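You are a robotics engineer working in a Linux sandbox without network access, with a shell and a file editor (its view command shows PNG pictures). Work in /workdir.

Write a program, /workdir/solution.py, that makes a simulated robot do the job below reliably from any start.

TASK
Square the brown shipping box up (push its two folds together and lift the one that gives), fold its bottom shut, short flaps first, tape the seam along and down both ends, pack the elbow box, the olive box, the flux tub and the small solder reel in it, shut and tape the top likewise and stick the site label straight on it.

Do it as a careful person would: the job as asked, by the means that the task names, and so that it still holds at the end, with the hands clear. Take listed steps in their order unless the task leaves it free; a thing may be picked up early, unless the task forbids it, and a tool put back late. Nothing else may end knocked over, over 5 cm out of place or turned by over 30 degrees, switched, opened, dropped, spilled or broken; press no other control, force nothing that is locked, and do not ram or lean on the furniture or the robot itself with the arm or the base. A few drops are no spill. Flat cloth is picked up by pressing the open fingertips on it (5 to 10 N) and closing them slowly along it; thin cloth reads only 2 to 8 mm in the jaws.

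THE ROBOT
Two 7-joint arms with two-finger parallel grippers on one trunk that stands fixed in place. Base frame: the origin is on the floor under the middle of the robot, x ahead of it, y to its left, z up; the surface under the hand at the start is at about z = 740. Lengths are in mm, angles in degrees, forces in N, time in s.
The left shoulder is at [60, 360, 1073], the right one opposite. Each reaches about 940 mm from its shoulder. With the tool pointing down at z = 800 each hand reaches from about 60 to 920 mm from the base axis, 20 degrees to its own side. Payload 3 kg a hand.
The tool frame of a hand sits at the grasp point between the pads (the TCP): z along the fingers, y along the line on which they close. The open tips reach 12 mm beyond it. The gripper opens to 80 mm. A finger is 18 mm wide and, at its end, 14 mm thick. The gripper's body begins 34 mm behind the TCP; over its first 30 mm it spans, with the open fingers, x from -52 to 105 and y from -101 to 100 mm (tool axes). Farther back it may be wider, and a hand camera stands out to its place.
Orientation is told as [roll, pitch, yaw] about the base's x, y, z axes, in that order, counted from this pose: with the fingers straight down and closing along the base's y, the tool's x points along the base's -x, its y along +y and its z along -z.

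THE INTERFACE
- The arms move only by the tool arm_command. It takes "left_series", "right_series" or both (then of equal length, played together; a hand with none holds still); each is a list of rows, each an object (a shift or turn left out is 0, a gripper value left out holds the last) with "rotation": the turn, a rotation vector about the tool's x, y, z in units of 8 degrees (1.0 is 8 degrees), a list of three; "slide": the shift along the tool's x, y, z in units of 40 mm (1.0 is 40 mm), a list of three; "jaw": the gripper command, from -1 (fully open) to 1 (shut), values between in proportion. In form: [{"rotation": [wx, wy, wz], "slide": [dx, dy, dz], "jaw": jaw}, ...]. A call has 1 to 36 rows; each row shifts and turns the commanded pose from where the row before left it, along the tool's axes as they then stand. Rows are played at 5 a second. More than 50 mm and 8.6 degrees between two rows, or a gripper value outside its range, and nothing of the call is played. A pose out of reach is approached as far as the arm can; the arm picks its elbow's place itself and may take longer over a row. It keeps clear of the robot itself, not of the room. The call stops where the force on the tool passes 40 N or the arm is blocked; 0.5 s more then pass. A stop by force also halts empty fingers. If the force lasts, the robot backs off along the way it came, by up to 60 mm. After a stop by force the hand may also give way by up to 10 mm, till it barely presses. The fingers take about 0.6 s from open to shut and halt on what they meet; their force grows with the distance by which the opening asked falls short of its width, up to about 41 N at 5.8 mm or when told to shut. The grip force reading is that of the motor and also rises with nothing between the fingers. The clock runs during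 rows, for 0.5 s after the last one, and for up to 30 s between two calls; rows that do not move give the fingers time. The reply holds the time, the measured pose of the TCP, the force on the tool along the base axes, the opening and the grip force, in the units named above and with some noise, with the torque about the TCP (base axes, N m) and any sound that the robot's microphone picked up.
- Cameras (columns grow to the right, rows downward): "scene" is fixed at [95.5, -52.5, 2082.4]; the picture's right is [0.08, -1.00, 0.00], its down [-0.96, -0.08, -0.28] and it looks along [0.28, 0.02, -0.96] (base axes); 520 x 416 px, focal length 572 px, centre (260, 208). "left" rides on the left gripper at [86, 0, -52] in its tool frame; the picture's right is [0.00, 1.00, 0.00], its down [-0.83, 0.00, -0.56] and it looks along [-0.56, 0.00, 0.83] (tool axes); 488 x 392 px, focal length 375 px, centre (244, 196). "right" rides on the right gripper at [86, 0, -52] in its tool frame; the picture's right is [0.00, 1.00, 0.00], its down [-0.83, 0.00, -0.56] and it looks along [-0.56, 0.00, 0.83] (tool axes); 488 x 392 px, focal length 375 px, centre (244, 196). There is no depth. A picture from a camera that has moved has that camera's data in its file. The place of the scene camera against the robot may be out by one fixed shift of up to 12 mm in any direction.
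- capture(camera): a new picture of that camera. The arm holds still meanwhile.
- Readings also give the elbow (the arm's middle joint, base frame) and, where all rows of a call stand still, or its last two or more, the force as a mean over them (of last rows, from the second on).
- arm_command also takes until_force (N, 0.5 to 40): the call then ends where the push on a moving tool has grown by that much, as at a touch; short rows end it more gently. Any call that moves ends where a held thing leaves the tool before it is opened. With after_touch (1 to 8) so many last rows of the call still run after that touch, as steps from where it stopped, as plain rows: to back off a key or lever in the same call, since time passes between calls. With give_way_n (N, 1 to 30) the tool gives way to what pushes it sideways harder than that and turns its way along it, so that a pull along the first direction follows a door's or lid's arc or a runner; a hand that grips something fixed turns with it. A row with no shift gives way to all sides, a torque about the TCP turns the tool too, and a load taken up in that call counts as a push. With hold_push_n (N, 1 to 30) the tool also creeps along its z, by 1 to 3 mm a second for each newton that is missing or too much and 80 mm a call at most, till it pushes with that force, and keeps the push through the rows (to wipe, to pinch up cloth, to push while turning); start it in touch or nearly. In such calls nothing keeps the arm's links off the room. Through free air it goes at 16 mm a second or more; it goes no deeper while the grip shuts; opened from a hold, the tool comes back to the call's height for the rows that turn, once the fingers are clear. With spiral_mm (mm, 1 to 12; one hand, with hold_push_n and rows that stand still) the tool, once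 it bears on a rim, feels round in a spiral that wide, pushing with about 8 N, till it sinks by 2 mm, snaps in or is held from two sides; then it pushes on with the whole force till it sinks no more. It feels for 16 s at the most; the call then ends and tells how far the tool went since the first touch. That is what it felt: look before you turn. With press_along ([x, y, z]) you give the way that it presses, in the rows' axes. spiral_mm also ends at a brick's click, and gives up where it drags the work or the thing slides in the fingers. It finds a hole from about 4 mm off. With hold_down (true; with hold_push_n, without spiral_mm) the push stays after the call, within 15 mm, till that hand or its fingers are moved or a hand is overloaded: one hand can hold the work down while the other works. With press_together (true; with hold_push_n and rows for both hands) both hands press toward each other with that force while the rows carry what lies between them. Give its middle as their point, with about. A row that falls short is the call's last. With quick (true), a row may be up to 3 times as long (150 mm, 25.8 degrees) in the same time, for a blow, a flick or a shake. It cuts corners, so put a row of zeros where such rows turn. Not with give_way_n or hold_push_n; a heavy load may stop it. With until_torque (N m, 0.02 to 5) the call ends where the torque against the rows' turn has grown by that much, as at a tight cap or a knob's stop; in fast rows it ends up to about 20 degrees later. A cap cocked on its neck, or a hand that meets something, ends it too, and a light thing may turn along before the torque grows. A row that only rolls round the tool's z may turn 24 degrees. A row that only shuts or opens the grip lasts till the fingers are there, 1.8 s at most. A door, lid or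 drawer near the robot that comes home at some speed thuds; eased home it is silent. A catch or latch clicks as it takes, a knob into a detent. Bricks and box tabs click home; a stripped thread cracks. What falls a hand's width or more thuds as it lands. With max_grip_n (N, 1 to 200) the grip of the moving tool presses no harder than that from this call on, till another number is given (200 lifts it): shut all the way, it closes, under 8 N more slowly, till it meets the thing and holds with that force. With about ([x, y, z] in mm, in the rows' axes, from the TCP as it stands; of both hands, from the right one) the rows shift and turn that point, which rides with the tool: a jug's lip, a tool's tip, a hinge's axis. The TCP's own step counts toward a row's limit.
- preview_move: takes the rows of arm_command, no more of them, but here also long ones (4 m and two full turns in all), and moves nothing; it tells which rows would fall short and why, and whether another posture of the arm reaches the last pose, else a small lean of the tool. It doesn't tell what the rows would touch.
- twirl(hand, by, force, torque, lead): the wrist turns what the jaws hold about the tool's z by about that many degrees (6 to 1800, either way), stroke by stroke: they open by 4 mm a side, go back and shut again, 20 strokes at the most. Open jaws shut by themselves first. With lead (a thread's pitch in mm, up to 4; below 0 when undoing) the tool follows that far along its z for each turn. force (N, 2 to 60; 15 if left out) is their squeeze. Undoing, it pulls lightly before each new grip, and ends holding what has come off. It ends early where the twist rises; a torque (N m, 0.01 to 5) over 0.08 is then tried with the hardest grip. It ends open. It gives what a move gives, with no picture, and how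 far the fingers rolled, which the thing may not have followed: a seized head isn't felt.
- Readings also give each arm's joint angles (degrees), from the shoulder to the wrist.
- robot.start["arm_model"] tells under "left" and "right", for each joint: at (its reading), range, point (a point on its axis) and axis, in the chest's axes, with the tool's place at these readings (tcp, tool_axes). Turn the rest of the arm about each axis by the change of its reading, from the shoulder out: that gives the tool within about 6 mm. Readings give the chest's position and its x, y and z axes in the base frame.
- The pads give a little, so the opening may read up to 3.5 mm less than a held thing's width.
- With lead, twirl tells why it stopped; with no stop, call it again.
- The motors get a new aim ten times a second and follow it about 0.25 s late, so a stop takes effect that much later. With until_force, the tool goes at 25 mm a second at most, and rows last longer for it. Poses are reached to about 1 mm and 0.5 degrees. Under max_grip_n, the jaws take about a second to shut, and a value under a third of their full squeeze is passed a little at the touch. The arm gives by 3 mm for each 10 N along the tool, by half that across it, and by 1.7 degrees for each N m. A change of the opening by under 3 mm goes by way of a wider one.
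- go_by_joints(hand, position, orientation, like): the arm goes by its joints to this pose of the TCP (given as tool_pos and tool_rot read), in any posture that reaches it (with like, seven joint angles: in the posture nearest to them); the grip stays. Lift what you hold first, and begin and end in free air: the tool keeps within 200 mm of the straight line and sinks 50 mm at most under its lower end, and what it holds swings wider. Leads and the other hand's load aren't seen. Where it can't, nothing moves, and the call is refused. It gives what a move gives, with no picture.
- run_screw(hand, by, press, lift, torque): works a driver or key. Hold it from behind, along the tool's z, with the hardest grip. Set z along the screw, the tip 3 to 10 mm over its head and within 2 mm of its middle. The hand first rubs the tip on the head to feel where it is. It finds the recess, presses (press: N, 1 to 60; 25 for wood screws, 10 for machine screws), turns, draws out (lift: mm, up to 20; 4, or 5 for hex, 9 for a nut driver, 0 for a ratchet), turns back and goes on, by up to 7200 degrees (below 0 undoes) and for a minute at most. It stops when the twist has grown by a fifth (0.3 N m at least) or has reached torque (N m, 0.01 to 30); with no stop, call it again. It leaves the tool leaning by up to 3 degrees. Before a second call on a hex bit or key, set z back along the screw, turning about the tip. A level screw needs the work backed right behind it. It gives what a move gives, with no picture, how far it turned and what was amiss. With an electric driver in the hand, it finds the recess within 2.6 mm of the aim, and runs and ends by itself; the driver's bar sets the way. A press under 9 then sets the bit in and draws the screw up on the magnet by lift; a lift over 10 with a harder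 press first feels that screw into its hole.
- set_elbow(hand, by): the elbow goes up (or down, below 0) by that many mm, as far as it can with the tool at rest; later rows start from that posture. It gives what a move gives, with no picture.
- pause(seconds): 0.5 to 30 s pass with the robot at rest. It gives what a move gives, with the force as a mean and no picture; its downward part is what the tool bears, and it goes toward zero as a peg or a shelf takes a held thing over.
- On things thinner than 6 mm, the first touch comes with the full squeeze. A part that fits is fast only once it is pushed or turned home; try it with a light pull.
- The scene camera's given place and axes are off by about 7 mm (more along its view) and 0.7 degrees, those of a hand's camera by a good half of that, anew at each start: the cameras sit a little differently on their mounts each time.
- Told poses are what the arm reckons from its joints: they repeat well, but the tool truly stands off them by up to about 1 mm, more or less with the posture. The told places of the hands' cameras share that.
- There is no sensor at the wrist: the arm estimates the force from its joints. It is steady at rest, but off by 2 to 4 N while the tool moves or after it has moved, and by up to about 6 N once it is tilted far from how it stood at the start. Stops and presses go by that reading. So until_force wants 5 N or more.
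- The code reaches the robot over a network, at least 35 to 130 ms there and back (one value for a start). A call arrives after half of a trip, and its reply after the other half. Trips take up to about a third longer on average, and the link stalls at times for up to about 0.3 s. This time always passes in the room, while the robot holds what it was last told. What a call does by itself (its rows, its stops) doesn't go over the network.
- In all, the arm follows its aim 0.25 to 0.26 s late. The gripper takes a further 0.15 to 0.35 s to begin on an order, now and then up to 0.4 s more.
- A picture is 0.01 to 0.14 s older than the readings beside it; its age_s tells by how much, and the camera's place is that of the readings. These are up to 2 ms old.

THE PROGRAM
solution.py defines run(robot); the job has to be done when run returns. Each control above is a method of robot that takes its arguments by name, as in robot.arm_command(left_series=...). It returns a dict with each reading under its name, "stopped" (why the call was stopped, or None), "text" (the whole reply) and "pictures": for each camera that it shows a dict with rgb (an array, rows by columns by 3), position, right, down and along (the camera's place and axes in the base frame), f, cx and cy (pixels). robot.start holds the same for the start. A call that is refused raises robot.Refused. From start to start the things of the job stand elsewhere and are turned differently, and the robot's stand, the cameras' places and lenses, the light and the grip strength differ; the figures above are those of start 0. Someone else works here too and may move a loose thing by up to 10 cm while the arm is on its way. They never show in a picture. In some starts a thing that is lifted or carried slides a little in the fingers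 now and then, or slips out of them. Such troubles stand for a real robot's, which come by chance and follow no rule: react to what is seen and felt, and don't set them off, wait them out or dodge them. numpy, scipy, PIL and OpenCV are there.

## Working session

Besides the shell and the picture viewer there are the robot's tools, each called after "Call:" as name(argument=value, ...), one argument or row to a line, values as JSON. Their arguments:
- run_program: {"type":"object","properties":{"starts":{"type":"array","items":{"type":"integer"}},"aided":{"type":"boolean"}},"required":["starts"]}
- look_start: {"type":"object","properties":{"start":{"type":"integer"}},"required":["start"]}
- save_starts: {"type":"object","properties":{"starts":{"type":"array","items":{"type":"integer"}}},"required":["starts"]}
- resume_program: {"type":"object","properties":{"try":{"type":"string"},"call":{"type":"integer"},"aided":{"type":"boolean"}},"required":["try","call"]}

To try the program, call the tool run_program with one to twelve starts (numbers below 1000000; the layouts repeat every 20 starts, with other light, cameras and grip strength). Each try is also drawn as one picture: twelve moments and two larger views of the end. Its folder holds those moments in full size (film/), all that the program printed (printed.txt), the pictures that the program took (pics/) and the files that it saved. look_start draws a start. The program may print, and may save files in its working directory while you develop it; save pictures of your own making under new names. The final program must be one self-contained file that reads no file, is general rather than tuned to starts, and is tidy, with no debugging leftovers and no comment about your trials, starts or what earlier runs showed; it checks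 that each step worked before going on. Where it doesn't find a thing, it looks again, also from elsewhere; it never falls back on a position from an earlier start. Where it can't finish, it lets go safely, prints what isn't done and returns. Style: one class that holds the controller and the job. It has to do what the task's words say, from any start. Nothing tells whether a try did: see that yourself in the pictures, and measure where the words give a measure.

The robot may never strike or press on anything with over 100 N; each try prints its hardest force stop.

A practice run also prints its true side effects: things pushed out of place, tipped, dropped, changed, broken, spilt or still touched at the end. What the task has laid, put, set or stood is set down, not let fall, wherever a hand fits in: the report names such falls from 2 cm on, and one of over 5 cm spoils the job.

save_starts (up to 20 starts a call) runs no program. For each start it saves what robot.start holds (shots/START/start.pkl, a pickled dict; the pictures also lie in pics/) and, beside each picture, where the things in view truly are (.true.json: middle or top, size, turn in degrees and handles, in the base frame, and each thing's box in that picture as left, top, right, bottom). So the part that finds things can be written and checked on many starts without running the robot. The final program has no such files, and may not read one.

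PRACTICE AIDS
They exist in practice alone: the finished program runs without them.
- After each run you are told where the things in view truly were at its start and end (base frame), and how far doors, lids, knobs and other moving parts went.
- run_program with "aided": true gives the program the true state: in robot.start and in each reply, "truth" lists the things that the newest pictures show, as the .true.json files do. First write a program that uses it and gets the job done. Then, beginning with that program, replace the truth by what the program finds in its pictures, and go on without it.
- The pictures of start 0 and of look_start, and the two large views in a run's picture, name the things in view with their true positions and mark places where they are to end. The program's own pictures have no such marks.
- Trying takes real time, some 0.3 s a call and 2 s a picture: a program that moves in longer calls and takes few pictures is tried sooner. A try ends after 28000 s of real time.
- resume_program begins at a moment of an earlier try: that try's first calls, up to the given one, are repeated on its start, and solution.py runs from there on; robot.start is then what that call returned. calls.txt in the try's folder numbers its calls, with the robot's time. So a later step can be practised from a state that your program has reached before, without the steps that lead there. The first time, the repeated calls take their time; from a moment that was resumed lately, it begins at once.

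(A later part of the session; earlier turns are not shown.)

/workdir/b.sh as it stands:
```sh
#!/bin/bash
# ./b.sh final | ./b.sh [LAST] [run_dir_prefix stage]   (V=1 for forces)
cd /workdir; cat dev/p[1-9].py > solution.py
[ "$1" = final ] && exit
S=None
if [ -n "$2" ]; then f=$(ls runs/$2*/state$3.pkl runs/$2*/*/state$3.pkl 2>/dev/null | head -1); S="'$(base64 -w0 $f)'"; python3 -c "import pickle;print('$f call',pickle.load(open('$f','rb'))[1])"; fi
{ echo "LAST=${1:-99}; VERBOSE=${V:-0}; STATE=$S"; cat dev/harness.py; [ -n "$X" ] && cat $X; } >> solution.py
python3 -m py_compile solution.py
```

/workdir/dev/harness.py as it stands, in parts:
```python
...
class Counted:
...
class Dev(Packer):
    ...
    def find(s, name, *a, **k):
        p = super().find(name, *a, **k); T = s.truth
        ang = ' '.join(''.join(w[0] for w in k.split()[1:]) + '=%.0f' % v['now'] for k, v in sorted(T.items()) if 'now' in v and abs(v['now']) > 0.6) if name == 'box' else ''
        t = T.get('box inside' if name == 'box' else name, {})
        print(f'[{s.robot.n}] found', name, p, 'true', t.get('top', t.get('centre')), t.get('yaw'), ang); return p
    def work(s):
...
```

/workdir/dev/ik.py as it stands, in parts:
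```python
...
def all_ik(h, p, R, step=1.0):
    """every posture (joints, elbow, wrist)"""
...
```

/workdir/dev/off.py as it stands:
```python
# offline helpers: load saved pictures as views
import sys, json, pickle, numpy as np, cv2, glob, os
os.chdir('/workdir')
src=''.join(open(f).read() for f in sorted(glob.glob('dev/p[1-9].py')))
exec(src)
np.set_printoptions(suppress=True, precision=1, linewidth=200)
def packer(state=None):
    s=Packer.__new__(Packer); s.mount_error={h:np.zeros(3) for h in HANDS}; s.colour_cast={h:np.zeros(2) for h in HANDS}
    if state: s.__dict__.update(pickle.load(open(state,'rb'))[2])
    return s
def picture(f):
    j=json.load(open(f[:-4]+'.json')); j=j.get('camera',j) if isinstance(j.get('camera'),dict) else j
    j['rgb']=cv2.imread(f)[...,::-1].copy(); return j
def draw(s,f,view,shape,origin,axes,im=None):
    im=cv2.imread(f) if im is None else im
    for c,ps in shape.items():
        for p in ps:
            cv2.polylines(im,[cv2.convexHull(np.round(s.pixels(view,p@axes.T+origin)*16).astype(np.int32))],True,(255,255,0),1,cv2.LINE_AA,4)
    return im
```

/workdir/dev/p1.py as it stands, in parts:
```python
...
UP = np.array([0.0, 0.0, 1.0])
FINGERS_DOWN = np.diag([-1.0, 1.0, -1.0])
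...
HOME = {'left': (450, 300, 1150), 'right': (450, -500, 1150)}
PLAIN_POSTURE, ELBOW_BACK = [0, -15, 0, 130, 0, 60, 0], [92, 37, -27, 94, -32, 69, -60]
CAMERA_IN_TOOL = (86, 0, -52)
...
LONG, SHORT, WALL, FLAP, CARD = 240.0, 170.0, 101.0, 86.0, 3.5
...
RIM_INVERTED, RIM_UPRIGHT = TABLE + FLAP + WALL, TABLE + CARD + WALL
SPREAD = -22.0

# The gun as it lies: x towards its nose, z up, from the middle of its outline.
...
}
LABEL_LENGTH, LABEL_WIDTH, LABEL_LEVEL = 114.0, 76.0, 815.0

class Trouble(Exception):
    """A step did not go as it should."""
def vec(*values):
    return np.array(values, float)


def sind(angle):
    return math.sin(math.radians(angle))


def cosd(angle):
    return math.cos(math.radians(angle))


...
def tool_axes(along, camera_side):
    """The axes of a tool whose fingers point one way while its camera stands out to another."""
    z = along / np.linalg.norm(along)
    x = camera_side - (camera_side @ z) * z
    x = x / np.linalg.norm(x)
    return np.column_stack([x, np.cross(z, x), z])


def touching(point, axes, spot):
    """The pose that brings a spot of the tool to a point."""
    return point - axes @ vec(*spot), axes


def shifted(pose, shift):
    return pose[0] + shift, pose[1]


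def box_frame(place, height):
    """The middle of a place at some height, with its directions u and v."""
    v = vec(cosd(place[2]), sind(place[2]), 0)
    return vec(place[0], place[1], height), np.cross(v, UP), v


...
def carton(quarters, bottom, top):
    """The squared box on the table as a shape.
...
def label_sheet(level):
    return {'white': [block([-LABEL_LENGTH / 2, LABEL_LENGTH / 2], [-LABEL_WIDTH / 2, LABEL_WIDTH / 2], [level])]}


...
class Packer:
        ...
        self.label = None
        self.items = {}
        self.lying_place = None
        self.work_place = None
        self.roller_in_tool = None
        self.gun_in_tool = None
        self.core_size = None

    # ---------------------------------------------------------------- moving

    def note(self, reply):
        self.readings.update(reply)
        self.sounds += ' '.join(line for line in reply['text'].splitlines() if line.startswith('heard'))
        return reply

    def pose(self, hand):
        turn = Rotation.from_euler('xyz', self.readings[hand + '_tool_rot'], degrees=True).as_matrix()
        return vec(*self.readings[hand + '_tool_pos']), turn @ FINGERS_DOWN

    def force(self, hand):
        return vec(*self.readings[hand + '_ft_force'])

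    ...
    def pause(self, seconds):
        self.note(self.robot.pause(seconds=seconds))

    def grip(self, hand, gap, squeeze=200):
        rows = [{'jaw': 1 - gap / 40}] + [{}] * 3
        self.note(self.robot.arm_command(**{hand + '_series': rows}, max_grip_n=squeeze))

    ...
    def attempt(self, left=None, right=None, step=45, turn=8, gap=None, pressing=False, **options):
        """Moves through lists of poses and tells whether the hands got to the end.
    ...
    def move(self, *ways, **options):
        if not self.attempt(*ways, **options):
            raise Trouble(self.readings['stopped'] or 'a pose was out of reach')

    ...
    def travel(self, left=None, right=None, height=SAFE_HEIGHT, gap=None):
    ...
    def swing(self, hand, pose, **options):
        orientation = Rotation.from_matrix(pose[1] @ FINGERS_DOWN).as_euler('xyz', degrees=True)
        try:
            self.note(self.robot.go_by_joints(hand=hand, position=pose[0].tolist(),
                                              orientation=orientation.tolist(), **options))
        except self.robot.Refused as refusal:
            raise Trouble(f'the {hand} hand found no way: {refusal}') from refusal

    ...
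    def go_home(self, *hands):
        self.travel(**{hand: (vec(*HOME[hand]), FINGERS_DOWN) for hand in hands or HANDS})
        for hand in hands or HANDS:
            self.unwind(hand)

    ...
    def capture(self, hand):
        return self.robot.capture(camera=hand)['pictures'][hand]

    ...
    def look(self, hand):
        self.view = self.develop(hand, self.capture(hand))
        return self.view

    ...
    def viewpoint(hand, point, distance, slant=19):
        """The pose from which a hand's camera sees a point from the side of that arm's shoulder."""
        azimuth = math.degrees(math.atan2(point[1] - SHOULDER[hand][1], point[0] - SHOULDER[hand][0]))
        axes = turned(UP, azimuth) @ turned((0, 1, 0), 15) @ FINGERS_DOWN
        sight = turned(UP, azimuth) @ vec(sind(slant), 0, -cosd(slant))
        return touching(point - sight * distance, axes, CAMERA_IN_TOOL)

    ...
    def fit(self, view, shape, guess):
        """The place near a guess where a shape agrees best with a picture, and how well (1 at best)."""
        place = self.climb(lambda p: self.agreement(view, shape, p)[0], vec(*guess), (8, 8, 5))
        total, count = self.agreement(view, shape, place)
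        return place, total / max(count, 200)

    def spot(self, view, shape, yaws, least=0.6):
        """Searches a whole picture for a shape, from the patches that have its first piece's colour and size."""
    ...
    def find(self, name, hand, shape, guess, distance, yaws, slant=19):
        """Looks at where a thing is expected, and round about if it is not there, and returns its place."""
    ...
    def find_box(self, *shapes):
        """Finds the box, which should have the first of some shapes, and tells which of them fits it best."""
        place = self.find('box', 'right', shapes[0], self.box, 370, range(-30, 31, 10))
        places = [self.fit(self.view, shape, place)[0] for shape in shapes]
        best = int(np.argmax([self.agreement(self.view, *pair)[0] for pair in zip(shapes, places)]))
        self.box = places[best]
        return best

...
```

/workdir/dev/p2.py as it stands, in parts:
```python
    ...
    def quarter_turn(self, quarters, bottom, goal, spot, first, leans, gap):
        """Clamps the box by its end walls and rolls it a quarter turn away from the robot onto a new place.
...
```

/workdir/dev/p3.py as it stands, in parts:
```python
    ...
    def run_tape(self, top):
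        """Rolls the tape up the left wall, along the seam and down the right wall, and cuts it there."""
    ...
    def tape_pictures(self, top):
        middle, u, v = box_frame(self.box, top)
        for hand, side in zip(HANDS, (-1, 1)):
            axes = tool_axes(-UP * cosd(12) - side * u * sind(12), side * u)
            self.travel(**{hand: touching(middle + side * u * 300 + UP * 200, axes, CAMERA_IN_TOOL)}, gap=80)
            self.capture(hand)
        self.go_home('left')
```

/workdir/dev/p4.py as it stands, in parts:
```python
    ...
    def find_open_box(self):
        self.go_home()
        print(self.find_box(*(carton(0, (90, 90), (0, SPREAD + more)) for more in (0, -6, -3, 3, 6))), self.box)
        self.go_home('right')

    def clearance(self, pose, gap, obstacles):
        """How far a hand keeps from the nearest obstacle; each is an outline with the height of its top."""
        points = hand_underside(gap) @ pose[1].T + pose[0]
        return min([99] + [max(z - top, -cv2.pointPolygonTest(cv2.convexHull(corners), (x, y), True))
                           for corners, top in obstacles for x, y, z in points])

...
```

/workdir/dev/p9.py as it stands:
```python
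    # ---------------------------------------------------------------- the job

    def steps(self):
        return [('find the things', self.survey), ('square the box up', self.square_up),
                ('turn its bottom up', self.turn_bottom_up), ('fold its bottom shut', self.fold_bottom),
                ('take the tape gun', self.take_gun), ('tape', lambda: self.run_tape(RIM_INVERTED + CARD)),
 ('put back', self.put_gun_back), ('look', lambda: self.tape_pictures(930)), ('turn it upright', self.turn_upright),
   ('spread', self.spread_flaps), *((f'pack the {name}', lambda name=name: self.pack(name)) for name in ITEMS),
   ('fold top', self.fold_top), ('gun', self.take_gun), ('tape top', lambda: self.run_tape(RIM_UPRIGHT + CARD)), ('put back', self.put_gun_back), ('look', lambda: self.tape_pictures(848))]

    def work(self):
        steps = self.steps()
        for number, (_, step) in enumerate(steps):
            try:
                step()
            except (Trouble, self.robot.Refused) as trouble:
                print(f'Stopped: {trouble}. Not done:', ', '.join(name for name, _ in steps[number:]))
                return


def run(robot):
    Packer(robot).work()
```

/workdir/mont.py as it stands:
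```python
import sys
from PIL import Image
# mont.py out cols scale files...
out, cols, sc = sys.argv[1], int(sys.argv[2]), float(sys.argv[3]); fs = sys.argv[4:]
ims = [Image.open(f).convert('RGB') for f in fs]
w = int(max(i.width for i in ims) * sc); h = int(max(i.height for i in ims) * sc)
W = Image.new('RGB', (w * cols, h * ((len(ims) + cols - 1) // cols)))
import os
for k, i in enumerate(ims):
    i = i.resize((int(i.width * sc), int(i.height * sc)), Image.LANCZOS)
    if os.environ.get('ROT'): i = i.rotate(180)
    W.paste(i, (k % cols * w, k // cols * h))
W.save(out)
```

```bash
cd /workdir && cat > dev/p5.py <<'E'

    # ---------------------------------------------------------------- labelling

    def on_label(self, back, up):
        """The right hand, one finger above the other, at the end of the label that juts out of the feeder."""
        middle, u, v = box_frame(self.label, LABEL_LEVEL + up)
        return touching(middle + v * (17 - LABEL_LENGTH / 2 - back),
                        tool_axes(v * cosd(35) - UP * sind(35), -u), (0, 0, 12))

    def laying_label(self, slope, tilt, free_length, back=0, up=0):
        """The right hand with the label, which slopes down to where its far end belongs on the near flap."""
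        middle, u, v = box_frame(self.box, TOP_UPRIGHT + 2 + up)
        far_end = middle + v * LABEL_ACROSS + u * (LABEL_LENGTH / 2 + 5 - back)
        return touching(far_end + free_length * (UP * sind(slope) - u * cosd(slope)),
                        tool_axes(u * cosd(tilt) - UP * sind(tilt), v), (0, 0, 12))

    def stick_label(self):
        """Peels the label off the feeder and lays it on the near flap, far end first."""
        self.go_home()
        self.find_box(carton(0, (90, 90), (90, 90)))
        self.label = self.find('label', 'right', label_sheet(LABEL_LEVEL), self.label, 330, range(-40, 41, 10), 12)
        self.travel(right=self.on_label(40, 130), gap=30)
        self.move(right=[self.on_label(40, 30)], step=25)
        self.move(right=[self.on_label(25, 2), self.on_label(0, 2), self.on_label(-2, 11)], step=8)
        self.grip('right', 0)
        self.move(right=[self.on_label(0, 30), self.on_label(5, 60), self.on_label(20, 110)], step=5)
        self.travel(right=self.laying_label(44, 35, 97, up=25), height=980)
        arc = ((44, 35, 97), (36, 40, 96), (28, 45, 95), (20, 50, 95), (13, 54, 94), (8, 56, 93))
        self.move(right=[self.laying_label(*stage) for stage in arc], step=3, turn=2)
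        self.move(right=[self.laying_label(*arc[-1], -4, 4)], step=4, gap=12)
        self.pause(0.5)
        self.move(right=[self.laying_label(*arc[-1], *away) for away in ((10, 8), (25, 15), (45, 40))], step=4)
        self.press_label(self.check_label())

    def check_label(self):
        middle, _, v = box_frame(self.box, TOP_UPRIGHT)
        expected = middle + v * LABEL_ACROSS
        self.travel(right=self.viewpoint('right', expected, 330), gap=42)
        place, match = self.fit(self.look('right'), label_sheet(TOP_UPRIGHT), (*expected[:2], self.box[2] + 90))
        print('label', place, match, self.box)
        if match < 0.5:
            raise Trouble('the label is not on the box')
        return place - (0, 0, 90)

    def press_label(self, place):
        """Presses the label down with both fingertips, spot by spot."""
        middle, u, v = box_frame(place, TOP_UPRIGHT + 12)
        axes = tool_axes(-UP, -v)
        self.travel(right=(middle + UP * 12, axes), gap=42)
        self.attempt(right=[(middle - UP * 8, axes)], step=2, until_force=6)
        middle[2] = self.pose('right')[0][2]
        print('touch', middle[2] - 12)
        for across in (0, -24, 24):
            spots = [middle + v * across + u * along for along in (21, 7, -7, -21)]
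            self.move(right=[(middle + UP * 8, axes)]
                      + [(spot + UP * height, axes) for spot in spots for height in (8, 0, -3, -3, -3, 8)], step=25)
        self.move(right=[shifted(self.aim['right'], UP * 60)])
        self.check_label()
E
python3 - <<'E'
import re
s=open('dev/p1.py').read()
s=s.replace("SPREAD = -22.0\n","TOP_INVERTED, TOP_UPRIGHT = RIM_INVERTED + 2, RIM_UPRIGHT + 1\nSPREAD = -22.0\n")
s=s.replace("LABEL_LENGTH, LABEL_WIDTH, LABEL_LEVEL = 114.0, 76.0, 815.0","LABEL_LENGTH, LABEL_WIDTH, LABEL_LEVEL, LABEL_ACROSS = 114.0, 76.0, 815.0, -43.0")
open('dev/p1.py','w').write(s)
s=open('dev/p9.py').read()
s=s.replace("self.run_tape(RIM_INVERTED + CARD)","self.run_tape(TOP_INVERTED)").replace("self.run_tape(RIM_UPRIGHT + CARD)","self.run_tape(TOP_UPRIGHT)")
s=s.replace("lambda: self.tape_pictures(848))]","lambda: self.tape_pictures(848)), ('label', self.stick_label)]")
s=s.replace("    # ------","\n    # ------",1)
open('dev/p9.py','w').write(s)
s=open('dev/harness.py').read()
s=s.replace("t = T.get('box inside' if name == 'box' else name, {})","t = T.get({'box': 'box inside', 'label': 'site label', 'tape gun': 'red tape gun'}.get(name, name), {})")
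open('dev/harness.py','w').write(s)
E
V=2 ./b.sh 99 059 19
```

```text
runs/059_start9/state19.pkl call 245
```

Call:
resume_program(
  try="059_start9",
  call=245,
  aided=true,
)

```text
start 9: the program ran to its end; ended at 753 s after 29 calls; force stops 0; side effects: none; picture: runs/063_start9/film.png
truly, at the start (base frame, mm): brown shipping box middle [445.0, -85.0, 742.0], turned -90.0 degrees; elbow box middle [450.0, 225.0, 764.0], turned -90.0 degrees; brown shipping box inside top [400.0, -85.0, 828.0], turned -90.0 degrees; olive box middle [360.0, 128.0, 760.0], turned -90.0 degrees; flux tub middle [450.0, 125.0, 764.0], turned -90.0 degrees; small solder reel middle [360.0, 230.0, 759.0], turned -90.0 degrees; site label middle [589.0, 140.0, 815.0], turned -90.0 degrees; brown shipping box front top flap middle [539.0, -85.0, 742.0], turned to 0.0 degrees (shut 90.0, open 0.0); brown shipping box back top flap middle [539.0, -255.0, 752.0], turned to 0.0 degrees (shut 90.0, open 0.0); brown shipping box left top flap middle [535.0, -50.0, 749.0], turned to 0.0 degrees (shut 90.0, open 0.0); shipping box leaflet middle [815.0, -170.0, 873.0], turned -90.0 degrees; brown shipping box back wall middle [445.0, -255.0, 752.0], turned to 178.0 degrees (shut 90.0, open 0.0); brown shipping box left wall middle [445.0, -50.0, 749.0], turned to 2.0 degrees (shut 90.0, open 0.0); brown shipping box front bottom flap middle [351.0, -85.0, 742.0], turned to 0.0 degrees (shut 90.0, open 0.0); brown shipping box left bottom flap middle [355.0, -50.0, 749.0], turned to 0.0 degrees (shut 90.0, open 0.0); brown shipping box back bottom flap middle [351.0, -255.0, 752.0], turned to 0.0 degrees (shut 90.0, open 0.0)
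truly, at the end (base frame, mm): brown shipping box middle [575.0, -160.0, 792.0], turned -92.0 degrees; site label middle [445.0, -162.0, 845.0], turned 179.0 degrees; brown shipping box back top flap middle [445.0, -162.0, 843.0], turned to 90.2 degrees (shut 90.0, open 0.0); brown shipping box right top flap middle [484.0, -239.0, 839.0], turned to 90.0 degrees (shut 90.0, open 0.0); brown shipping box front top flap middle [532.0, -159.0, 843.0], turned to 90.0 degrees (shut 90.0, open 0.0); brown shipping box left top flap middle [493.0, -82.0, 839.0], turned to 89.9 degrees (shut 90.0, open 0.0); brown shipping box back wall middle [402.0, -160.0, 792.0], turned to 92.2 degrees (shut 90.0, open 0.0); brown shipping box right wall middle [484.0, -282.0, 792.0], turned to 87.8 degrees (shut 90.0, open 0.0); brown shipping box left wall middle [492.0, -38.0, 792.0], turned to 87.8 degrees (shut 90.0, open 0.0); order tray middle [405.0, 180.0, 746.0], turned -90.0 degrees; label feeder middle [615.0, 140.0, 777.0], turned -90.0 degrees; red tape gun middle [465.0, -487.0, 769.0], turned 1.0 degrees
truly, parts that move: brown shipping box front top flap turns from 90 (shut) to 0 (open) degrees: 0 at the start, 0 to 90.1 on the way, 90 at the end; brown shipping box back top flap turns from 90 (shut) to 0 (open) degrees: 0 at the start, 0 to 90.2 on the way, 90.2 at the end; brown shipping box left top flap turns from 90 (shut) to 0 (open) degrees: 0 at the start, 0 to 90 on the way, 89.9 at the end; brown shipping box back wall turns from 90 (shut) to 0 (open) degrees: 178 at the start, 92.2 to 178 on the way, 92.2 at the end; brown shipping box left wall turns from 90 (shut) to 0 (open) degrees: 2 at the start, 2 to 87.8 on the way, 87.8 at the end; brown shipping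 box front bottom flap turns from 90 (shut) to 0 (open) degrees: 0 at the start, 0 to 0 on the way, 0 at the end; brown shipping box left bottom flap turns from 90 (shut) to 0 (open) degrees: 0 at the start, 0 to 0 on the way, 0 at the end; brown shipping box back bottom flap turns from 90 (shut) to 0 (open) degrees: 0 at the start, 0 to 0 on the way, 0 at the end
5] [520 139 930] [123  87 -77 113  70  24 116] [ -46  -51 1073]
[259 travel:263] [ 451  300 1150] [ 28 -31 -16 136  -9  74  16] [ -12  425 1385] [459 -90 980] [114  29 -72 123 -12  71 -82] [  61 -169 1338]
[260 travel:263] [ 450  300 1150] [ 28 -31 -16 136  -9  74  16] [ -12  425 1385] [ 444 -143  947] [  99   28  -58  123  -17   80 -133] [  99 -164 1332]
[261 stick_label:899] [ 450  300 1150] [ 28 -31 -16 136  -9  74  16] [ -12  425 1385] [ 446 -124  873] [  93   24  -53  131   -8   56 -135] [ 118 -180 1340]
[262 stick_label:900] [ 451  300 1150] [ 28 -31 -16 136  -9  74  16] [ -12  425 1385] [ 447 -128  872] [  92   24  -53  132   -8   56 -135] [ 119 -183 1341]
[263 pause:191] [ 450  300 1150] [ 28 -31 -16 136  -9  74  16] [ -12  425 1385] [ 446 -128  872] [  92   24  -53  132   -8   56 -135] [ 119 -183 1341]
[264 stick_label:902] [ 450  300 1150] [ 28 -31 -16 136  -9  74  16] [ -12  425 1385] [446 -79 910] [  94   24  -52  124   -7   65 -134] [ 113 -183 1342]
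[265 travel:263] [ 451  300 1150] [ 28 -31 -16 136  -9  74  16] [ -12  425 1385] [ 410 -178 1085] [ 77 -26 -44 133 -15  82  15] [  96 -454 1384]
label [ 444.8 -162.6   88.8] 0.9067818823779108 [ 487.7 -161.7   -1.2]
[267 travel:263] [ 450  300 1150] [ 28 -31 -16 136  -9  74  16] [ -12  425 1385] [ 446 -163  870] [ 74   5 -46 150   8  26  22] [ 140 -296 1383]
[268 press_label:920] STOP stopped in row 9 (right hand): the force on the tool changed by as much as was asked; the commanded pose now l [ 450.6  300.2 1150. ] [ 445.7 -162.2  857.6]
[268 press_label:920] [ 451  300 1150] [ 28 -31 -16 136  -9  74  16] [ -12  425 1385] [ 446 -162  858] [ 73   8 -44 150  13  25  19] [ 144 -280 1378]
touch 845.6
[269 press_label:925] [ 451  300 1150] [ 28 -31 -16 136  -9  74  16] [ -12  425 1385] [ 445 -142  865] [ 74   7 -42 148  11  27  23] [ 142 -279 1379]
[270 press_label:925] [ 451  300 1150] [ 28 -31 -16 136  -9  74  16] [ -12  425 1385] [ 421 -140  866] [ 81   4 -49 152   7  25  28] [ 133 -295 1385]
[271 press_label:925] [ 451  300 1150] [ 28 -31 -16 136  -9  74  16] [ -12  425 1385] [ 470 -142  865] [ 76  12 -46 144  17  29  17] [ 146 -257 1371]
[272 press_label:927] [ 451  300 1150] [ 28 -31 -16 136  -9  74  16] [ -12  425 1385] [ 469 -142  927] [ 80  -1 -52 144  -2  37  30] [ 132 -329 1390]
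[273 travel:263] [ 450  300 1150] [ 28 -31 -16 136  -9  74  16] [ -12  425 1385] [ 411 -178 1085] [ 81 -27 -48 133 -17  83  17] [ 105 -464 1379]
label [ 446.5 -161.7   89. ] 0.8989254715113937 [ 487.7 -161.7   -1.2]
```

```bash
cd /workdir && cut -c1-200 runs/063*/printed.txt | sed -E 's/\] \[ 45[01]  300 1150\] \[[^]]*\] \[[^]]*\]/]/' | head -22; ls runs/063*/pics | grep png; python3 mont.py v/a.png 2 1 $(ls runs/063*/pics/*right.png | tail -2)
```

```text
[0 __init__:158] [ 449  300 1150] [ 28 -32 -16 137  -9  74  17] [ -15  427 1384] [ 481 -368 1016] [-132   28  128  146  -12   52  -82] [  39 -478 1377]
== 19 label (call 245)
[246 travel:263] [ 450 -501 1150] [-141   41  134  132  -28   80    6] [ -31 -509 1349]
[247 swing:277] [ 450 -501 1150] [ -8 -26 -10 133  -5  73 -16] [  -9 -365 1392]
[247 swing:983] swing right [-141.   41.  134.  132.  -28.   80.    6.] [ -8. -26. -10. 133.  -5.  73. -16.]
[248 travel:263] [ 441 -183 1125] [ 10 -15  14 125   3  85  -3] [  51 -342 1399]
[249] found box [ 487.7 -161.7   -1.2] true None None btf=90 bw=92 ftf=90 ltf=90 lw=88 rtf=90 rw=88
[250 travel:263] right hand out of reach, approached as far as the arm can: row 12 (row 12: the arm is stretched; short by 5.0 mm and 0.0 degrees)
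[250 travel:263] [ 574  114 1120] [ 38  56  18  24 -14 116   4] [ 285 -152 1187]
[251 travel:269] right hand out of reach, approached as far as the arm can: row 2 (row 2: the arm is stretched; short by 6.0 mm and 0.0 degrees)
[251 travel:269] [ 573  114 1120] [ 38  52  13  30 -10 113   3] [ 282 -160 1205]
[253] found label [589.9 139.4  -0. ] true [589.0, 140.0, 815.0] -90.0 
[254 travel:263] LIMIT right [126.7  83.  -78.3 116.1  65.2  23.8 118.7]
[254 travel:263] [500 139 952] [127  83 -78 116  65  24 119] [ -64  -59 1095]
[255 stick_label:893] LIMIT right [126.   97.7 -73.8 110.9  79.3  25.7 118.6]
[255 stick_label:893] [500 140 852] [126  98 -74 111  79  26 119] [ -58  -62 1008]
[256 stick_label:894] [541 139 833] [118  98 -72 105  79  22 119] [ -17  -50 1006]
[257 grip:195] [542 139 834] [118  98 -72 105  78  22 119] [ -17  -50 1004]
[258 stick_label:896] LIMIT right [123.2  86.7 -77.4 112.6  69.8  24.3 116.5]
[258 stick_label:896] [520 139 930] [123  87 -77 113  70  24 116] [ -46  -51 1073]
[259 travel:263] [459 -90 980] [114  29 -72 123 -12  71 -82] [  61 -169 1338]
[260 travel:263] [ 444 -143  947] [  99   28  -58  123  -17   80 -133] [  99 -164 1332]
301_right.png
305_right.png
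319_right.png
328_right.png
```

View /workdir/v/a.png

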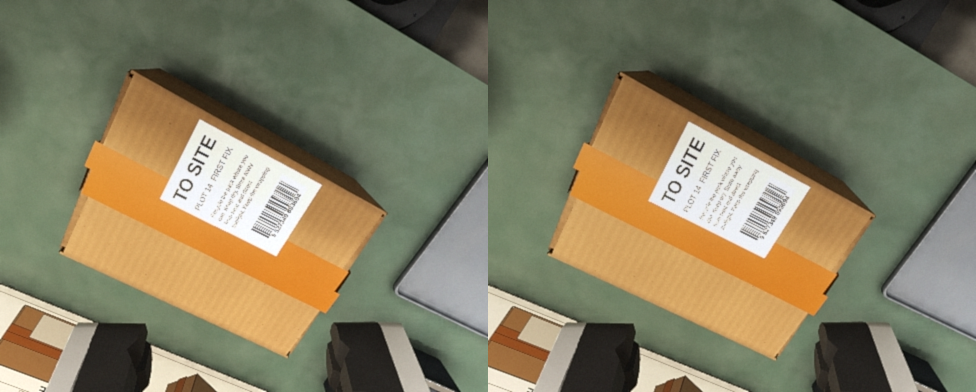

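```bash
cd /workdir && cat > dev/k13.py <<'E'
exec(open('/workdir/dev/off.py').read())
A=vec
exec(open('/workdir/dev/ik.py').read())
s=packer()
for L in ((590,61,-18),(762,26,6),(760,102,-19),(597,27,21),(638,89,28),(589,140,0),(669,223,16),(615,90,-29)):
    s.label=vec(*L)
    for up in (230,11):
        o=all_ik('right',*s.on_label(40 if up>20 else 0,up),step=2); o=o[(o[:,9]>1100)&(abs(o[:,0])<130)&(o[:,6]<0)&(o[:,1]>0)]
        o=o[o[:,13].argmax()]; print(L,up,o[:10].round(),o[13].round())
E
python3 dev/k13.py
```

```text
(590, 61, -18) 230 [   2.   22.   61.  114.  -82.   74. -151.  215. -282. 1350.] 58.0
(590, 61, -18) 11 [  53.   37.   -2.  109.  -83.   50. -133.  217. -158. 1276.] 62.0
(762, 26, 6) 230 [  34.   19.   -4.  108.  -86.   19. -169.  212. -264. 1346.] 40.0
(762, 26, 6) 11 [  38.   48.  -11.   90. -115.   17. -133.  295. -193. 1227.] 49.0
(760, 102, -19) 230 [  30.   39.   24.   79.  -77.   65. -167.  265. -203. 1273.] 42.0
(760, 102, -19) 11 [  40.   60.    4.   70.  -78.   50. -155.  296. -152. 1161.] 39.0
(597, 27, 21) 230 [ -83.    5.  118.  133. -112.   15. -153.  131. -341. 1391.] 41.0
(597, 27, 21) 11 [  -5.   37.   42.  125. -146.   39. -133.  304. -325. 1287.] 18.0
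(638, 89, 28) 230 [ -20.   15.   57.  121. -112.   15. -163.  203. -339. 1366.] 46.0
(638, 89, 28) 11 [  -6.   50.   46.  110. -146.   34. -147.  342. -329. 1234.] 18.0
(589, 140, 0) 230 [  34.   14.   23.  114.  -80.   49. -159.  166. -249. 1361.] 50.0
(589, 140, 0) 11 [  61.   40.  -11.  104.  -92.   35. -135.  203. -136. 1263.] 59.0
(669, 223, 16) 230 [  34.   27.   17.   97.  -84.   32. -173.  224. -221. 1319.] 36.0
(669, 223, 16) 11 [  49.   54.   -5.   80.  -99.   22. -149.  263. -135. 1195.] 45.0
(615, 90, -29) 230 [  23.   33.   46.   94.  -79.   86. -151.  241. -220. 1306.] 58.0
(615, 90, -29) 11 [  51.   46.    2.   92.  -71.   61. -139.  235. -135. 1232.] 53.0
```

```bash
cd /workdir && python3 - <<'E'
s=open('dev/p5.py').read()
s=s.replace("""        self.label = self.find('label', 'right', label_sheet(LABEL_LEVEL), self.label, 330, range(-40, 41, 10), 12)
        self.travel(right=self.on_label(40, 130), gap=30)
        self.move(right=[self.on_label(40, 30)], step=25)
""","""        self.go_home('right')
        self.label = self.find('label', 'left', label_sheet(LABEL_LEVEL), self.label, 330, range(-40, 41, 10), 12)
        self.travel(left=(vec(*HOME['left']) + (-50, 180, 0), FINGERS_DOWN))
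        self.travel(right=(vec(520, -100, 1100), FINGERS_DOWN), gap=30)
        self.swing('right', (vec(520, -50, 1080), self.on_label(0, 0)[1]), like=REACHING_AHEAD)
        self.move(right=[self.on_label(40, 150), self.on_label(40, 30)], step=30)
""")
open('dev/p5.py','w').write(s)
s=open('dev/p1.py').read()
s=s.replace("PLAIN_POSTURE, ELBOW_BACK = [0, -15, 0, 130, 0, 60, 0], [92, 37, -27, 94, -32, 69, -60]","PLAIN_POSTURE = [0, -15, 0, 130, 0, 60, 0]\nELBOW_BACK = [92, 37, -27, 94, -32, 69, -60]\nREACHING_AHEAD = [30, 10, 15, 120, -90, 40, -150]")
open('dev/p1.py','w').write(s)
E
cat > dev/x.py <<'E'
class D2(Dev):
    def steps(s): return super().steps()[:20] + [('x', s.exp)]
    def exp(s):
        s.go_home()
        s.find_box(carton(0, (90, 90), (90, 90)))
        # drag on the label with the fingertips
        middle, u, v = box_frame(s.box, TOP_UPRIGHT + 12)
        axes = tool_axes(-UP, -v); middle = middle - v * 43
        s.travel(right=(middle + UP * 12, axes), gap=42)
        s.move(right=[(middle - UP * 1.5, axes)], step=3); print(s.force('right'))
        for k in range(1, 4):
            s.move(right=[(middle - UP * 1.5 + u * 4 * k, axes)], step=2, pressing=True); print(s.force('right'))
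        s.move(right=[(middle + UP * 40 + u * 12, axes)])
        s.find_box(carton(0, (90, 90), (90, 90))); s.check_label()
def run(robot):
    D2(Counted(robot)).work()
E
X=dev/x.py V=2 ./b.sh 99 059 19
```

```text
runs/059_start9/state19.pkl call 245
```

Call:
resume_program(
  try="059_start9",
  call=245,
)

```text
start 9: the program ran to its end; ended at 774 s after 42 calls; force stops 0; side effects: none; picture: runs/064_start9/film.png
truly, at the start (base frame, mm): brown shipping box middle [445.0, -85.0, 742.0], turned -90.0 degrees; elbow box middle [450.0, 225.0, 764.0], turned -90.0 degrees; brown shipping box inside top [400.0, -85.0, 828.0], turned -90.0 degrees; olive box middle [360.0, 128.0, 760.0], turned -90.0 degrees; flux tub middle [450.0, 125.0, 764.0], turned -90.0 degrees; small solder reel middle [360.0, 230.0, 759.0], turned -90.0 degrees; site label middle [589.0, 140.0, 815.0], turned -90.0 degrees; brown shipping box front top flap middle [539.0, -85.0, 742.0], turned to 0.0 degrees (shut 90.0, open 0.0); brown shipping box back top flap middle [539.0, -255.0, 752.0], turned to 0.0 degrees (shut 90.0, open 0.0); brown shipping box left top flap middle [535.0, -50.0, 749.0], turned to 0.0 degrees (shut 90.0, open 0.0); shipping box leaflet middle [815.0, -170.0, 873.0], turned -90.0 degrees; brown shipping box back wall middle [445.0, -255.0, 752.0], turned to 178.0 degrees (shut 90.0, open 0.0); brown shipping box left wall middle [445.0, -50.0, 749.0], turned to 2.0 degrees (shut 90.0, open 0.0); brown shipping box front bottom flap middle [351.0, -85.0, 742.0], turned to 0.0 degrees (shut 90.0, open 0.0); brown shipping box left bottom flap middle [355.0, -50.0, 749.0], turned to 0.0 degrees (shut 90.0, open 0.0); brown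 shipping box back bottom flap middle [351.0, -255.0, 752.0], turned to 0.0 degrees (shut 90.0, open 0.0)
truly, at the end (base frame, mm): brown shipping box middle [576.0, -161.0, 792.0], turned -92.0 degrees; site label middle [444.0, -163.0, 845.0], turned 178.0 degrees; brown shipping box right top flap middle [485.0, -240.0, 839.0], turned to 90.1 degrees (shut 90.0, open 0.0); brown shipping box back top flap middle [445.0, -163.0, 843.0], turned to 90.2 degrees (shut 90.0, open 0.0); order tray middle [405.0, 180.0, 746.0], turned -90.0 degrees; label feeder middle [615.0, 140.0, 777.0], turned -90.0 degrees; brown shipping box front top flap middle [533.0, -160.0, 843.0], turned to 90.0 degrees (shut 90.0, open 0.0)
truly, parts that move: brown shipping box front top flap turns from 90 (shut) to 0 (open) degrees: 0 at the start, 0 to 90.1 on the way, 90 at the end; brown shipping box back top flap turns from 90 (shut) to 0 (open) degrees: 0 at the start, 0 to 90.2 on the way, 90.2 at the end; brown shipping box left top flap turns from 90 (shut) to 0 (open) degrees: 0 at the start, 0 to 90 on the way, 89.9 at the end; brown shipping box back wall turns from 90 (shut) to 0 (open) degrees: 178 at the start, 92.2 to 178 on the way, 92.2 at the end; brown shipping box left wall turns from 90 (shut) to 0 (open) degrees: 2 at the start, 2 to 87.8 on the way, 87.8 at the end; brown shipping box front bottom flap turns from 90 (shut) to 0 (open) degrees: 0 at the start, 0 to 0 on the way, 0 at the end; brown shipping box left bottom flap turns from 90 (shut) to 0 (open) degrees: 0 at the start, 0 to 0 on the way, 0 at the end; brown shipping box back bottom flap turns from 90 (shut) to 0 (open) degrees: 0 at the start, 0 to 0 on the way, 0 at the end
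[  33 -342 1398]
label [ 444.1 -162.5   88.3] 0.9122445562508478 [ 488.4 -163.1   -2. ]
[267 travel:265] [ 399  481 1150] [ 16 -42 -28 140 -19  78  -2] [ -79  441 1357] [ 444 -161  871] [  5   3  22 150  -3  26  31] [ 152 -321 1384]
[268 press_label:925] STOP stopped in row 9 (right hand): the force on the tool changed by as much as was asked; the commanded pose now l [ 399.8  481.  1149.8] [ 444.6 -162.2  857.5]
[268 press_label:925] [ 400  481 1150] [ 16 -42 -28 140 -19  78  -2] [ -79  441 1357] [ 445 -162  858] [  5   6  22 150  -5  24  32] [ 164 -321 1380]
touch 845.5
[269 press_label:930] [ 400  481 1150] [ 16 -42 -28 140 -19  78  -2] [ -79  441 1357] [ 445 -141  865] [  6   6  22 148  -4  27  35] [ 163 -317 1380]
[270 press_label:930] [ 400  481 1150] [ 16 -42 -28 140 -19  78  -2] [ -79  441 1357] [ 420 -141  865] [  7   3  24 152  -3  25  35] [ 146 -316 1385]
[271 press_label:930] [ 400  481 1150] [ 16 -42 -28 140 -19  78  -2] [ -79  441 1357] [ 468 -142  866] [  6   8  21 145  -7  28  35] [ 177 -317 1375]
[272 press_label:932] [ 400  481 1150] [ 16 -42 -28 140 -19  78  -2] [ -79  441 1357] [ 469 -142  926] [  6  -1  22 144   0  37  30] [ 128 -322 1390]
[273 travel:265] [ 400  481 1150] [ 16 -42 -28 140 -19  78  -2] [ -79  441 1357] [ 413 -180 1085] [  8 -18  17 133   5  80  -5] [  32 -339 1398]
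label [ 444.6 -162.8   88.1] 0.9007141209629248 [ 488.4 -163.1   -2. ]
== 20 x (call 274)
[275 travel:265] [ 450  300 1150] [ 26 -31 -14 136  -8  74  16] [ -15  419 1385] [ 450 -500 1151] [-10 -26  -8 134  -4  72 -17] [  -9 -359 1392]
[276 travel:265] [ 450  300 1150] [ 26 -31 -14 136  -8  74  16] [ -15  419 1385] [ 442 -184 1124] [  8 -15  16 124   3  86  -3] [  52 -339 1399]
[278 travel:265] [ 450  300 1150] [ 26 -31 -14 136  -8  74  16] [ -15  419 1385] [ 407 -200 1239] [  8 -22  14 114   4 102  -4] [  14 -347 1396]
[280 travel:265] [ 450  300 1150] [ 26 -31 -14 136  -8  74  16] [ -15  419 1385] [ 321 -209 1238] [ 10 -37  14 125   6 105  -9] [ -66 -362 1374]
[282 travel:265] [ 450  300 1150] [ 26 -31 -14 136  -8  74  16] [ -15  419 1385] [ 495 -195 1239] [  5  -6  15  99   1 103  -1] [ 102 -335 1396]
[284 travel:265] [ 450  300 1150] [ 26 -31 -14 136  -8  74  16] [ -15  419 1385] [ 416  -87 1238] [ 13 -10  22 103   3 102  -3] [  71 -326 1398]
[286 travel:265] [ 450  300 1150] [ 26 -31 -14 136  -8  74  16] [ -15  419 1385] [ 400 -308 1238] [  1 -28   6 119   2 104  -3] [ -14 -353 1391]
TROUBLE the box was not found ['exp:1016', 'find_box:448', 'find:993']
```

```bash
cd /workdir && cut -c1-200 runs/064*/printed.txt | sed -E 's/\] \[ [34][059][019]  [34][08][01] 11[45][09]\] \[[^]]*\] \[[^]]*\]/]/' | sed -n 8,24p; sed -i 's/^        s.find_box(carton(0, (90, 90), (90, 90)))$//; s/s.find_box(carton(0, (90, 90), (90, 90))); s.check_label()/s.check_label()/' dev/x.py; X=dev/x.py V=0 ./b.sh 99 064 20
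```

```text
[250 travel:265] [ 449 -501 1150] [ -8 -26 -10 133  -5  73 -15] [ -10 -365 1392]
[251 travel:265] [ 588  142 1064] [ 34  14 -13  99   3  83  -2] [ 199  288 1359] [ 449 -500 1150] [ -8 -26 -10 133  -5  73 -15] [  -9 -365 1392]
[252] found label [589.5 142.3  -0.1] true None None 
[253 travel:265] [ 449 -501 1150] [ -8 -26 -10 133  -5  73 -15] [  -9 -365 1392]
[254 travel:265] [ 520  -99 1100] [  9  -5  20 120   2  65  28] [ 106 -324 1394]
[255 swing:279] [ 520  -50 1080] [  22  -10   14  138  -85   27 -162] [  77 -332 1398]
[255 swing:988] swing right [  9.  -5.  20. 120.   2.  65.  28.] [  22.  -10.   14.  138.  -85.   27. -162.]
[256 stick_label:898] [500 142 851] [  40   36   17  111 -100   50 -136] [ 234 -181 1284]
[257 stick_label:899] [542 142 833] [  39   41   15  104 -102   47 -137] [ 254 -175 1260]
[258 grip:197] [542 142 834] [  39   41   15  104 -102   48 -137] [ 254 -175 1260]
[259 stick_label:901] [520 143 931] [  38   28   18  111  -92   47 -146] [ 216 -207 1316]
[260 travel:265] [ 445 -144  946] [  30   17   15  121  -37   91 -115] [ 194 -258 1353]
[261 stick_label:904] [ 447 -125  872] [  24   16   16  129  -33   64 -116] [ 201 -272 1354]
[262 stick_label:905] [ 447 -128  873] [  24   16   16  130  -32   64 -116] [ 199 -274 1356]
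[263 pause:193] [ 447 -128  873] [  24   16   16  130  -32   64 -116] [ 199 -274 1356]
[264 stick_label:907] [448 -80 910] [  26   16   18  122  -29   71 -116] [ 195 -265 1355]
[265 travel:265] [ 412 -179 1085] [ 10 -18  16 133   4  80  -4] [  33 -342 1398]
runs/064_start9/state20.pkl call 274
```

Call:
resume_program(
  try="064_start9",
  call=274,
)

```text
start 9: the program ran to its end; ended at 772 s after 9 calls; force stops 0; side effects: none; picture: runs/065_start9/film.png
truly, at the start (base frame, mm): brown shipping box middle [445.0, -85.0, 742.0], turned -90.0 degrees; elbow box middle [450.0, 225.0, 764.0], turned -90.0 degrees; brown shipping box inside top [400.0, -85.0, 828.0], turned -90.0 degrees; olive box middle [360.0, 128.0, 760.0], turned -90.0 degrees; flux tub middle [450.0, 125.0, 764.0], turned -90.0 degrees; small solder reel middle [360.0, 230.0, 759.0], turned -90.0 degrees; site label middle [589.0, 140.0, 815.0], turned -90.0 degrees; brown shipping box front top flap middle [539.0, -85.0, 742.0], turned to 0.0 degrees (shut 90.0, open 0.0); brown shipping box back top flap middle [539.0, -255.0, 752.0], turned to 0.0 degrees (shut 90.0, open 0.0); brown shipping box left top flap middle [535.0, -50.0, 749.0], turned to 0.0 degrees (shut 90.0, open 0.0); shipping box leaflet middle [815.0, -170.0, 873.0], turned -90.0 degrees; brown shipping box back wall middle [445.0, -255.0, 752.0], turned to 178.0 degrees (shut 90.0, open 0.0); brown shipping box left wall middle [445.0, -50.0, 749.0], turned to 2.0 degrees (shut 90.0, open 0.0); brown shipping box front bottom flap middle [351.0, -85.0, 742.0], turned to 0.0 degrees (shut 90.0, open 0.0); brown shipping box left bottom flap middle [355.0, -50.0, 749.0], turned to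 0.0 degrees (shut 90.0, open 0.0); brown shipping box back bottom flap middle [351.0, -255.0, 752.0], turned to 0.0 degrees (shut 90.0, open 0.0)
truly, at the end (base frame, mm): brown shipping box middle [576.0, -162.0, 792.0], turned -92.0 degrees; site label middle [444.0, -164.0, 845.0], turned 178.0 degrees; brown shipping box back top flap middle [445.0, -165.0, 843.0], turned to 90.2 degrees (shut 90.0, open 0.0); brown shipping box right top flap middle [485.0, -241.0, 839.0], turned to 90.1 degrees (shut 90.0, open 0.0); brown shipping box front top flap middle [532.0, -161.0, 843.0], turned to 90.0 degrees (shut 90.0, open 0.0); brown shipping box left top flap middle [493.0, -84.0, 839.0], turned to 89.9 degrees (shut 90.0, open 0.0); brown shipping box back wall middle [402.0, -163.0, 792.0], turned to 92.2 degrees (shut 90.0, open 0.0); brown shipping box right wall middle [485.0, -285.0, 792.0], turned to 87.8 degrees (shut 90.0, open 0.0); brown shipping box left wall middle [492.0, -41.0, 792.0], turned to 87.8 degrees (shut 90.0, open 0.0); order tray middle [405.0, 180.0, 746.0], turned -90.0 degrees; label feeder middle [615.0, 140.0, 777.0], turned -90.0 degrees; red tape gun middle [465.0, -487.0, 769.0], turned 1.0 degrees
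truly, parts that move: brown shipping box front top flap turns from 90 (shut) to 0 (open) degrees: 0 at the start, 0 to 90.1 on the way, 90 at the end; brown shipping box back top flap turns from 90 (shut) to 0 (open) degrees: 0 at the start, 0 to 90.2 on the way, 90.2 at the end; brown shipping box left top flap turns from 90 (shut) to 0 (open) degrees: 0 at the start, 0 to 90 on the way, 89.9 at the end; brown shipping box back wall turns from 90 (shut) to 0 (open) degrees: 178 at the start, 92.2 to 178 on the way, 92.2 at the end; brown shipping box left wall turns from 90 (shut) to 0 (open) degrees: 2 at the start, 2 to 87.8 on the way, 87.8 at the end; brown shipping box front bottom flap turns from 90 (shut) to 0 (open) degrees: 0 at the start, 0 to 0 on the way, 0 at the end; brown shipping box left bottom flap turns from 90 (shut) to 0 (open) degrees: 0 at the start, 0 to 0 on the way, 0 at the end; brown shipping box back bottom flap turns from 90 (shut) to 0 (open) degrees: 0 at the start, 0 to 0 on the way, 0 at the end
== 20 x (call 274)
[ 2.1 -0.9  1.9]
[1.4 3.4 3.1]
[0.4 3.3 3.4]
[0.8 3.2 3.4]
label [ 443.9 -163.4   88.5] 0.9896246457301245 [ 488.4 -163.1   -2. ]
```

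```bash
cd /workdir && cat > dev/x.py <<'E'
class D2(Dev):
    def steps(s): return super().steps()[:20] + [('x', s.exp)]
    def exp(s):
        middle, u, v = box_frame(s.box, TOP_UPRIGHT + 12)
        axes = tool_axes(-UP, -v); middle = middle - v * 43
        s.travel(right=(middle + UP * 12, axes), gap=42)
        for a, b in ((0, 0), (24, 0), (-24, 21)):
            p = middle + v * a + u * b
            s.move(right=[(p + UP * 8, axes)]); print(s.force('right'))
            for d in (1, 3, 5, 7):
                s.move(right=[(p - UP * d, axes)], pressing=True); print(d, s.force('right'), s.pose('right')[0][2] - 12)
            s.move(right=[(p + UP * 8, axes)])
        s.go_home()
        s.find_box = lambda *a: 0
        s.quarter_turn(0, (90, 90), s.lying_place, (-52, 15), 60, (28, 28), 50)
        s.pause(5)
        s.travel(right=touching(vec(700, -160, 1050), tool_axes(vec(-0.3, 0, -1), vec(1, 0, 0)), (0, 0, 0)))
        s.capture('right')
def run(robot):
    D2(Counted(robot)).work()
E
X=dev/x.py V=0 ./b.sh 99 064 20
```

```text
runs/064_start9/state20.pkl call 274
```

Call:
resume_program(
  try="064_start9",
  call=274,
)

```text
start 9: the program ran to its end; ended at 770 s after 15 calls; force stops 1, the hardest at 40 N; side effects: order label is still touched; picture: runs/066_start9/film.png
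truly, at the start (base frame, mm): brown shipping box middle [445.0, -85.0, 742.0], turned -90.0 degrees; elbow box middle [450.0, 225.0, 764.0], turned -90.0 degrees; brown shipping box inside top [400.0, -85.0, 828.0], turned -90.0 degrees; olive box middle [360.0, 128.0, 760.0], turned -90.0 degrees; flux tub middle [450.0, 125.0, 764.0], turned -90.0 degrees; small solder reel middle [360.0, 230.0, 759.0], turned -90.0 degrees; site label middle [589.0, 140.0, 815.0], turned -90.0 degrees; brown shipping box front top flap middle [539.0, -85.0, 742.0], turned to 0.0 degrees (shut 90.0, open 0.0); brown shipping box back top flap middle [539.0, -255.0, 752.0], turned to 0.0 degrees (shut 90.0, open 0.0); brown shipping box left top flap middle [535.0, -50.0, 749.0], turned to 0.0 degrees (shut 90.0, open 0.0); shipping box leaflet middle [815.0, -170.0, 873.0], turned -90.0 degrees; brown shipping box back wall middle [445.0, -255.0, 752.0], turned to 178.0 degrees (shut 90.0, open 0.0); brown shipping box left wall middle [445.0, -50.0, 749.0], turned to 2.0 degrees (shut 90.0, open 0.0); brown shipping box front bottom flap middle [351.0, -85.0, 742.0], turned to 0.0 degrees (shut 90.0, open 0.0); brown shipping box left bottom flap middle [355.0, -50.0, 749.0], turned to 0.0 degrees (shut 90.0, open 0.0); brown shipping box back bottom flap middle [351.0, -255.0, 752.0], turned to 0.0 degrees (shut 90.0, open 0.0)
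truly, at the end (base frame, mm): site label middle [444.0, -163.0, 845.0], turned 178.0 degrees; brown shipping box back top flap middle [445.0, -163.0, 843.0], turned to 90.2 degrees (shut 90.0, open 0.0); brown shipping box back wall middle [402.0, -162.0, 792.0], turned to 92.2 degrees (shut 90.0, open 0.0); brown shipping box front top flap middle [533.0, -160.0, 843.0], turned to 90.0 degrees (shut 90.0, open 0.0); brown shipping box left top flap middle [493.0, -83.0, 839.0], turned to 90.0 degrees (shut 90.0, open 0.0); brown shipping box left wall middle [493.0, -40.0, 792.0], turned to 87.8 degrees (shut 90.0, open 0.0); red tape gun middle [465.0, -487.0, 769.0], turned 1.0 degrees; order tray middle [405.0, 180.0, 746.0], turned -90.0 degrees; label feeder middle [615.0, 140.0, 777.0], turned -90.0 degrees; shipping box leaflet middle [815.0, -170.0, 873.0], turned -90.0 degrees
truly, parts that move: brown shipping box front top flap turns from 90 (shut) to 0 (open) degrees: 0 at the start, 0 to 90 on the way, 90 at the end; brown shipping box back top flap turns from 90 (shut) to 0 (open) degrees: 0 at the start, 0 to 90.2 on the way, 90.2 at the end; brown shipping box left top flap turns from 90 (shut) to 0 (open) degrees: 0 at the start, 0 to 90 on the way, 90 at the end; brown shipping box back wall turns from 90 (shut) to 0 (open) degrees: 178 at the start, 92.2 to 178 on the way, 92.2 at the end; brown shipping box left wall turns from 90 (shut) to 0 (open) degrees: 2 at the start, 2 to 87.8 on the way, 87.8 at the end; brown shipping box front bottom flap turns from 90 (shut) to 0 (open) degrees: 0 at the start, 0 to 0 on the way, 0 at the end; brown shipping box left bottom flap turns from 90 (shut) to 0 (open) degrees: 0 at the start, 0 to 0 on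 the way, 0 at the end; brown shipping box back bottom flap turns from 90 (shut) to 0 (open) degrees: 0 at the start, 0 to 0 on the way, 0 at the end
== 20 x (call 274)
[0.4 0.2 0.9]
1 [-0.6 -0.6  3.6] 845.4
3 [-2.3 -0.2  8.8] 845.3
5 [-4.4 -0.6 14.7] 845.3
7 [-5.  -3.5 19.5] 845.2
[ 0.8  0.  -0.5]
1 [-1.1 -0.7  4.9] 845.4
3 [-1.3 -1.1  7.8] 845.3
5 [-3.9  0.5 12.6] 845.3
7 [-5.4 -0.5 18.1] 845.2
[ 2.6  0.9 -0.5]
[289 exp:1022] STOP stopped in row 1 (right hand): the force on the tool passed its limit at 40 N (the readings are from after the [ 400.   481.3 1149.9] [ 420.  -181.7  857.5]
TROUBLE stopped in row 1 (right hand): the force on the tool passed its limit at 40 N (the readings are from after the stop); the commanded pose is now the measured one ['exp:1022']
```

```bash
cd /workdir && python3 - <<'E'
s=open('dev/p5.py').read()
s=s.replace("""            self.move(right=[(middle + UP * 8, axes)]
                      + [(spot + UP * height, axes) for spot in spots for height in (8, 0, -3, -3, -3, 8)], step=25)
""","""            self.move(right=[(middle + UP * 6, axes)] + [(spot + UP * height, axes) for spot in spots
                                                         for height in (6, 3, 1, -1, -3, -5, -5, -5, 6, 6)], step=25)
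""").replace("        print('touch', middle[2] - 12)\n","")
open('dev/p5.py','w').write(s)
s=open('dev/x.py').read()
a=s.index("        middle, u, v"); b=s.index("        s.go_home()")
s=s[:a]+"        s.press_label(s.check_label())\n"+s[b:]
open('dev/x.py','w').write(s)
E
X=dev/x.py V=0 ./b.sh 99 064 20
```

```text
runs/064_start9/state20.pkl call 274
```

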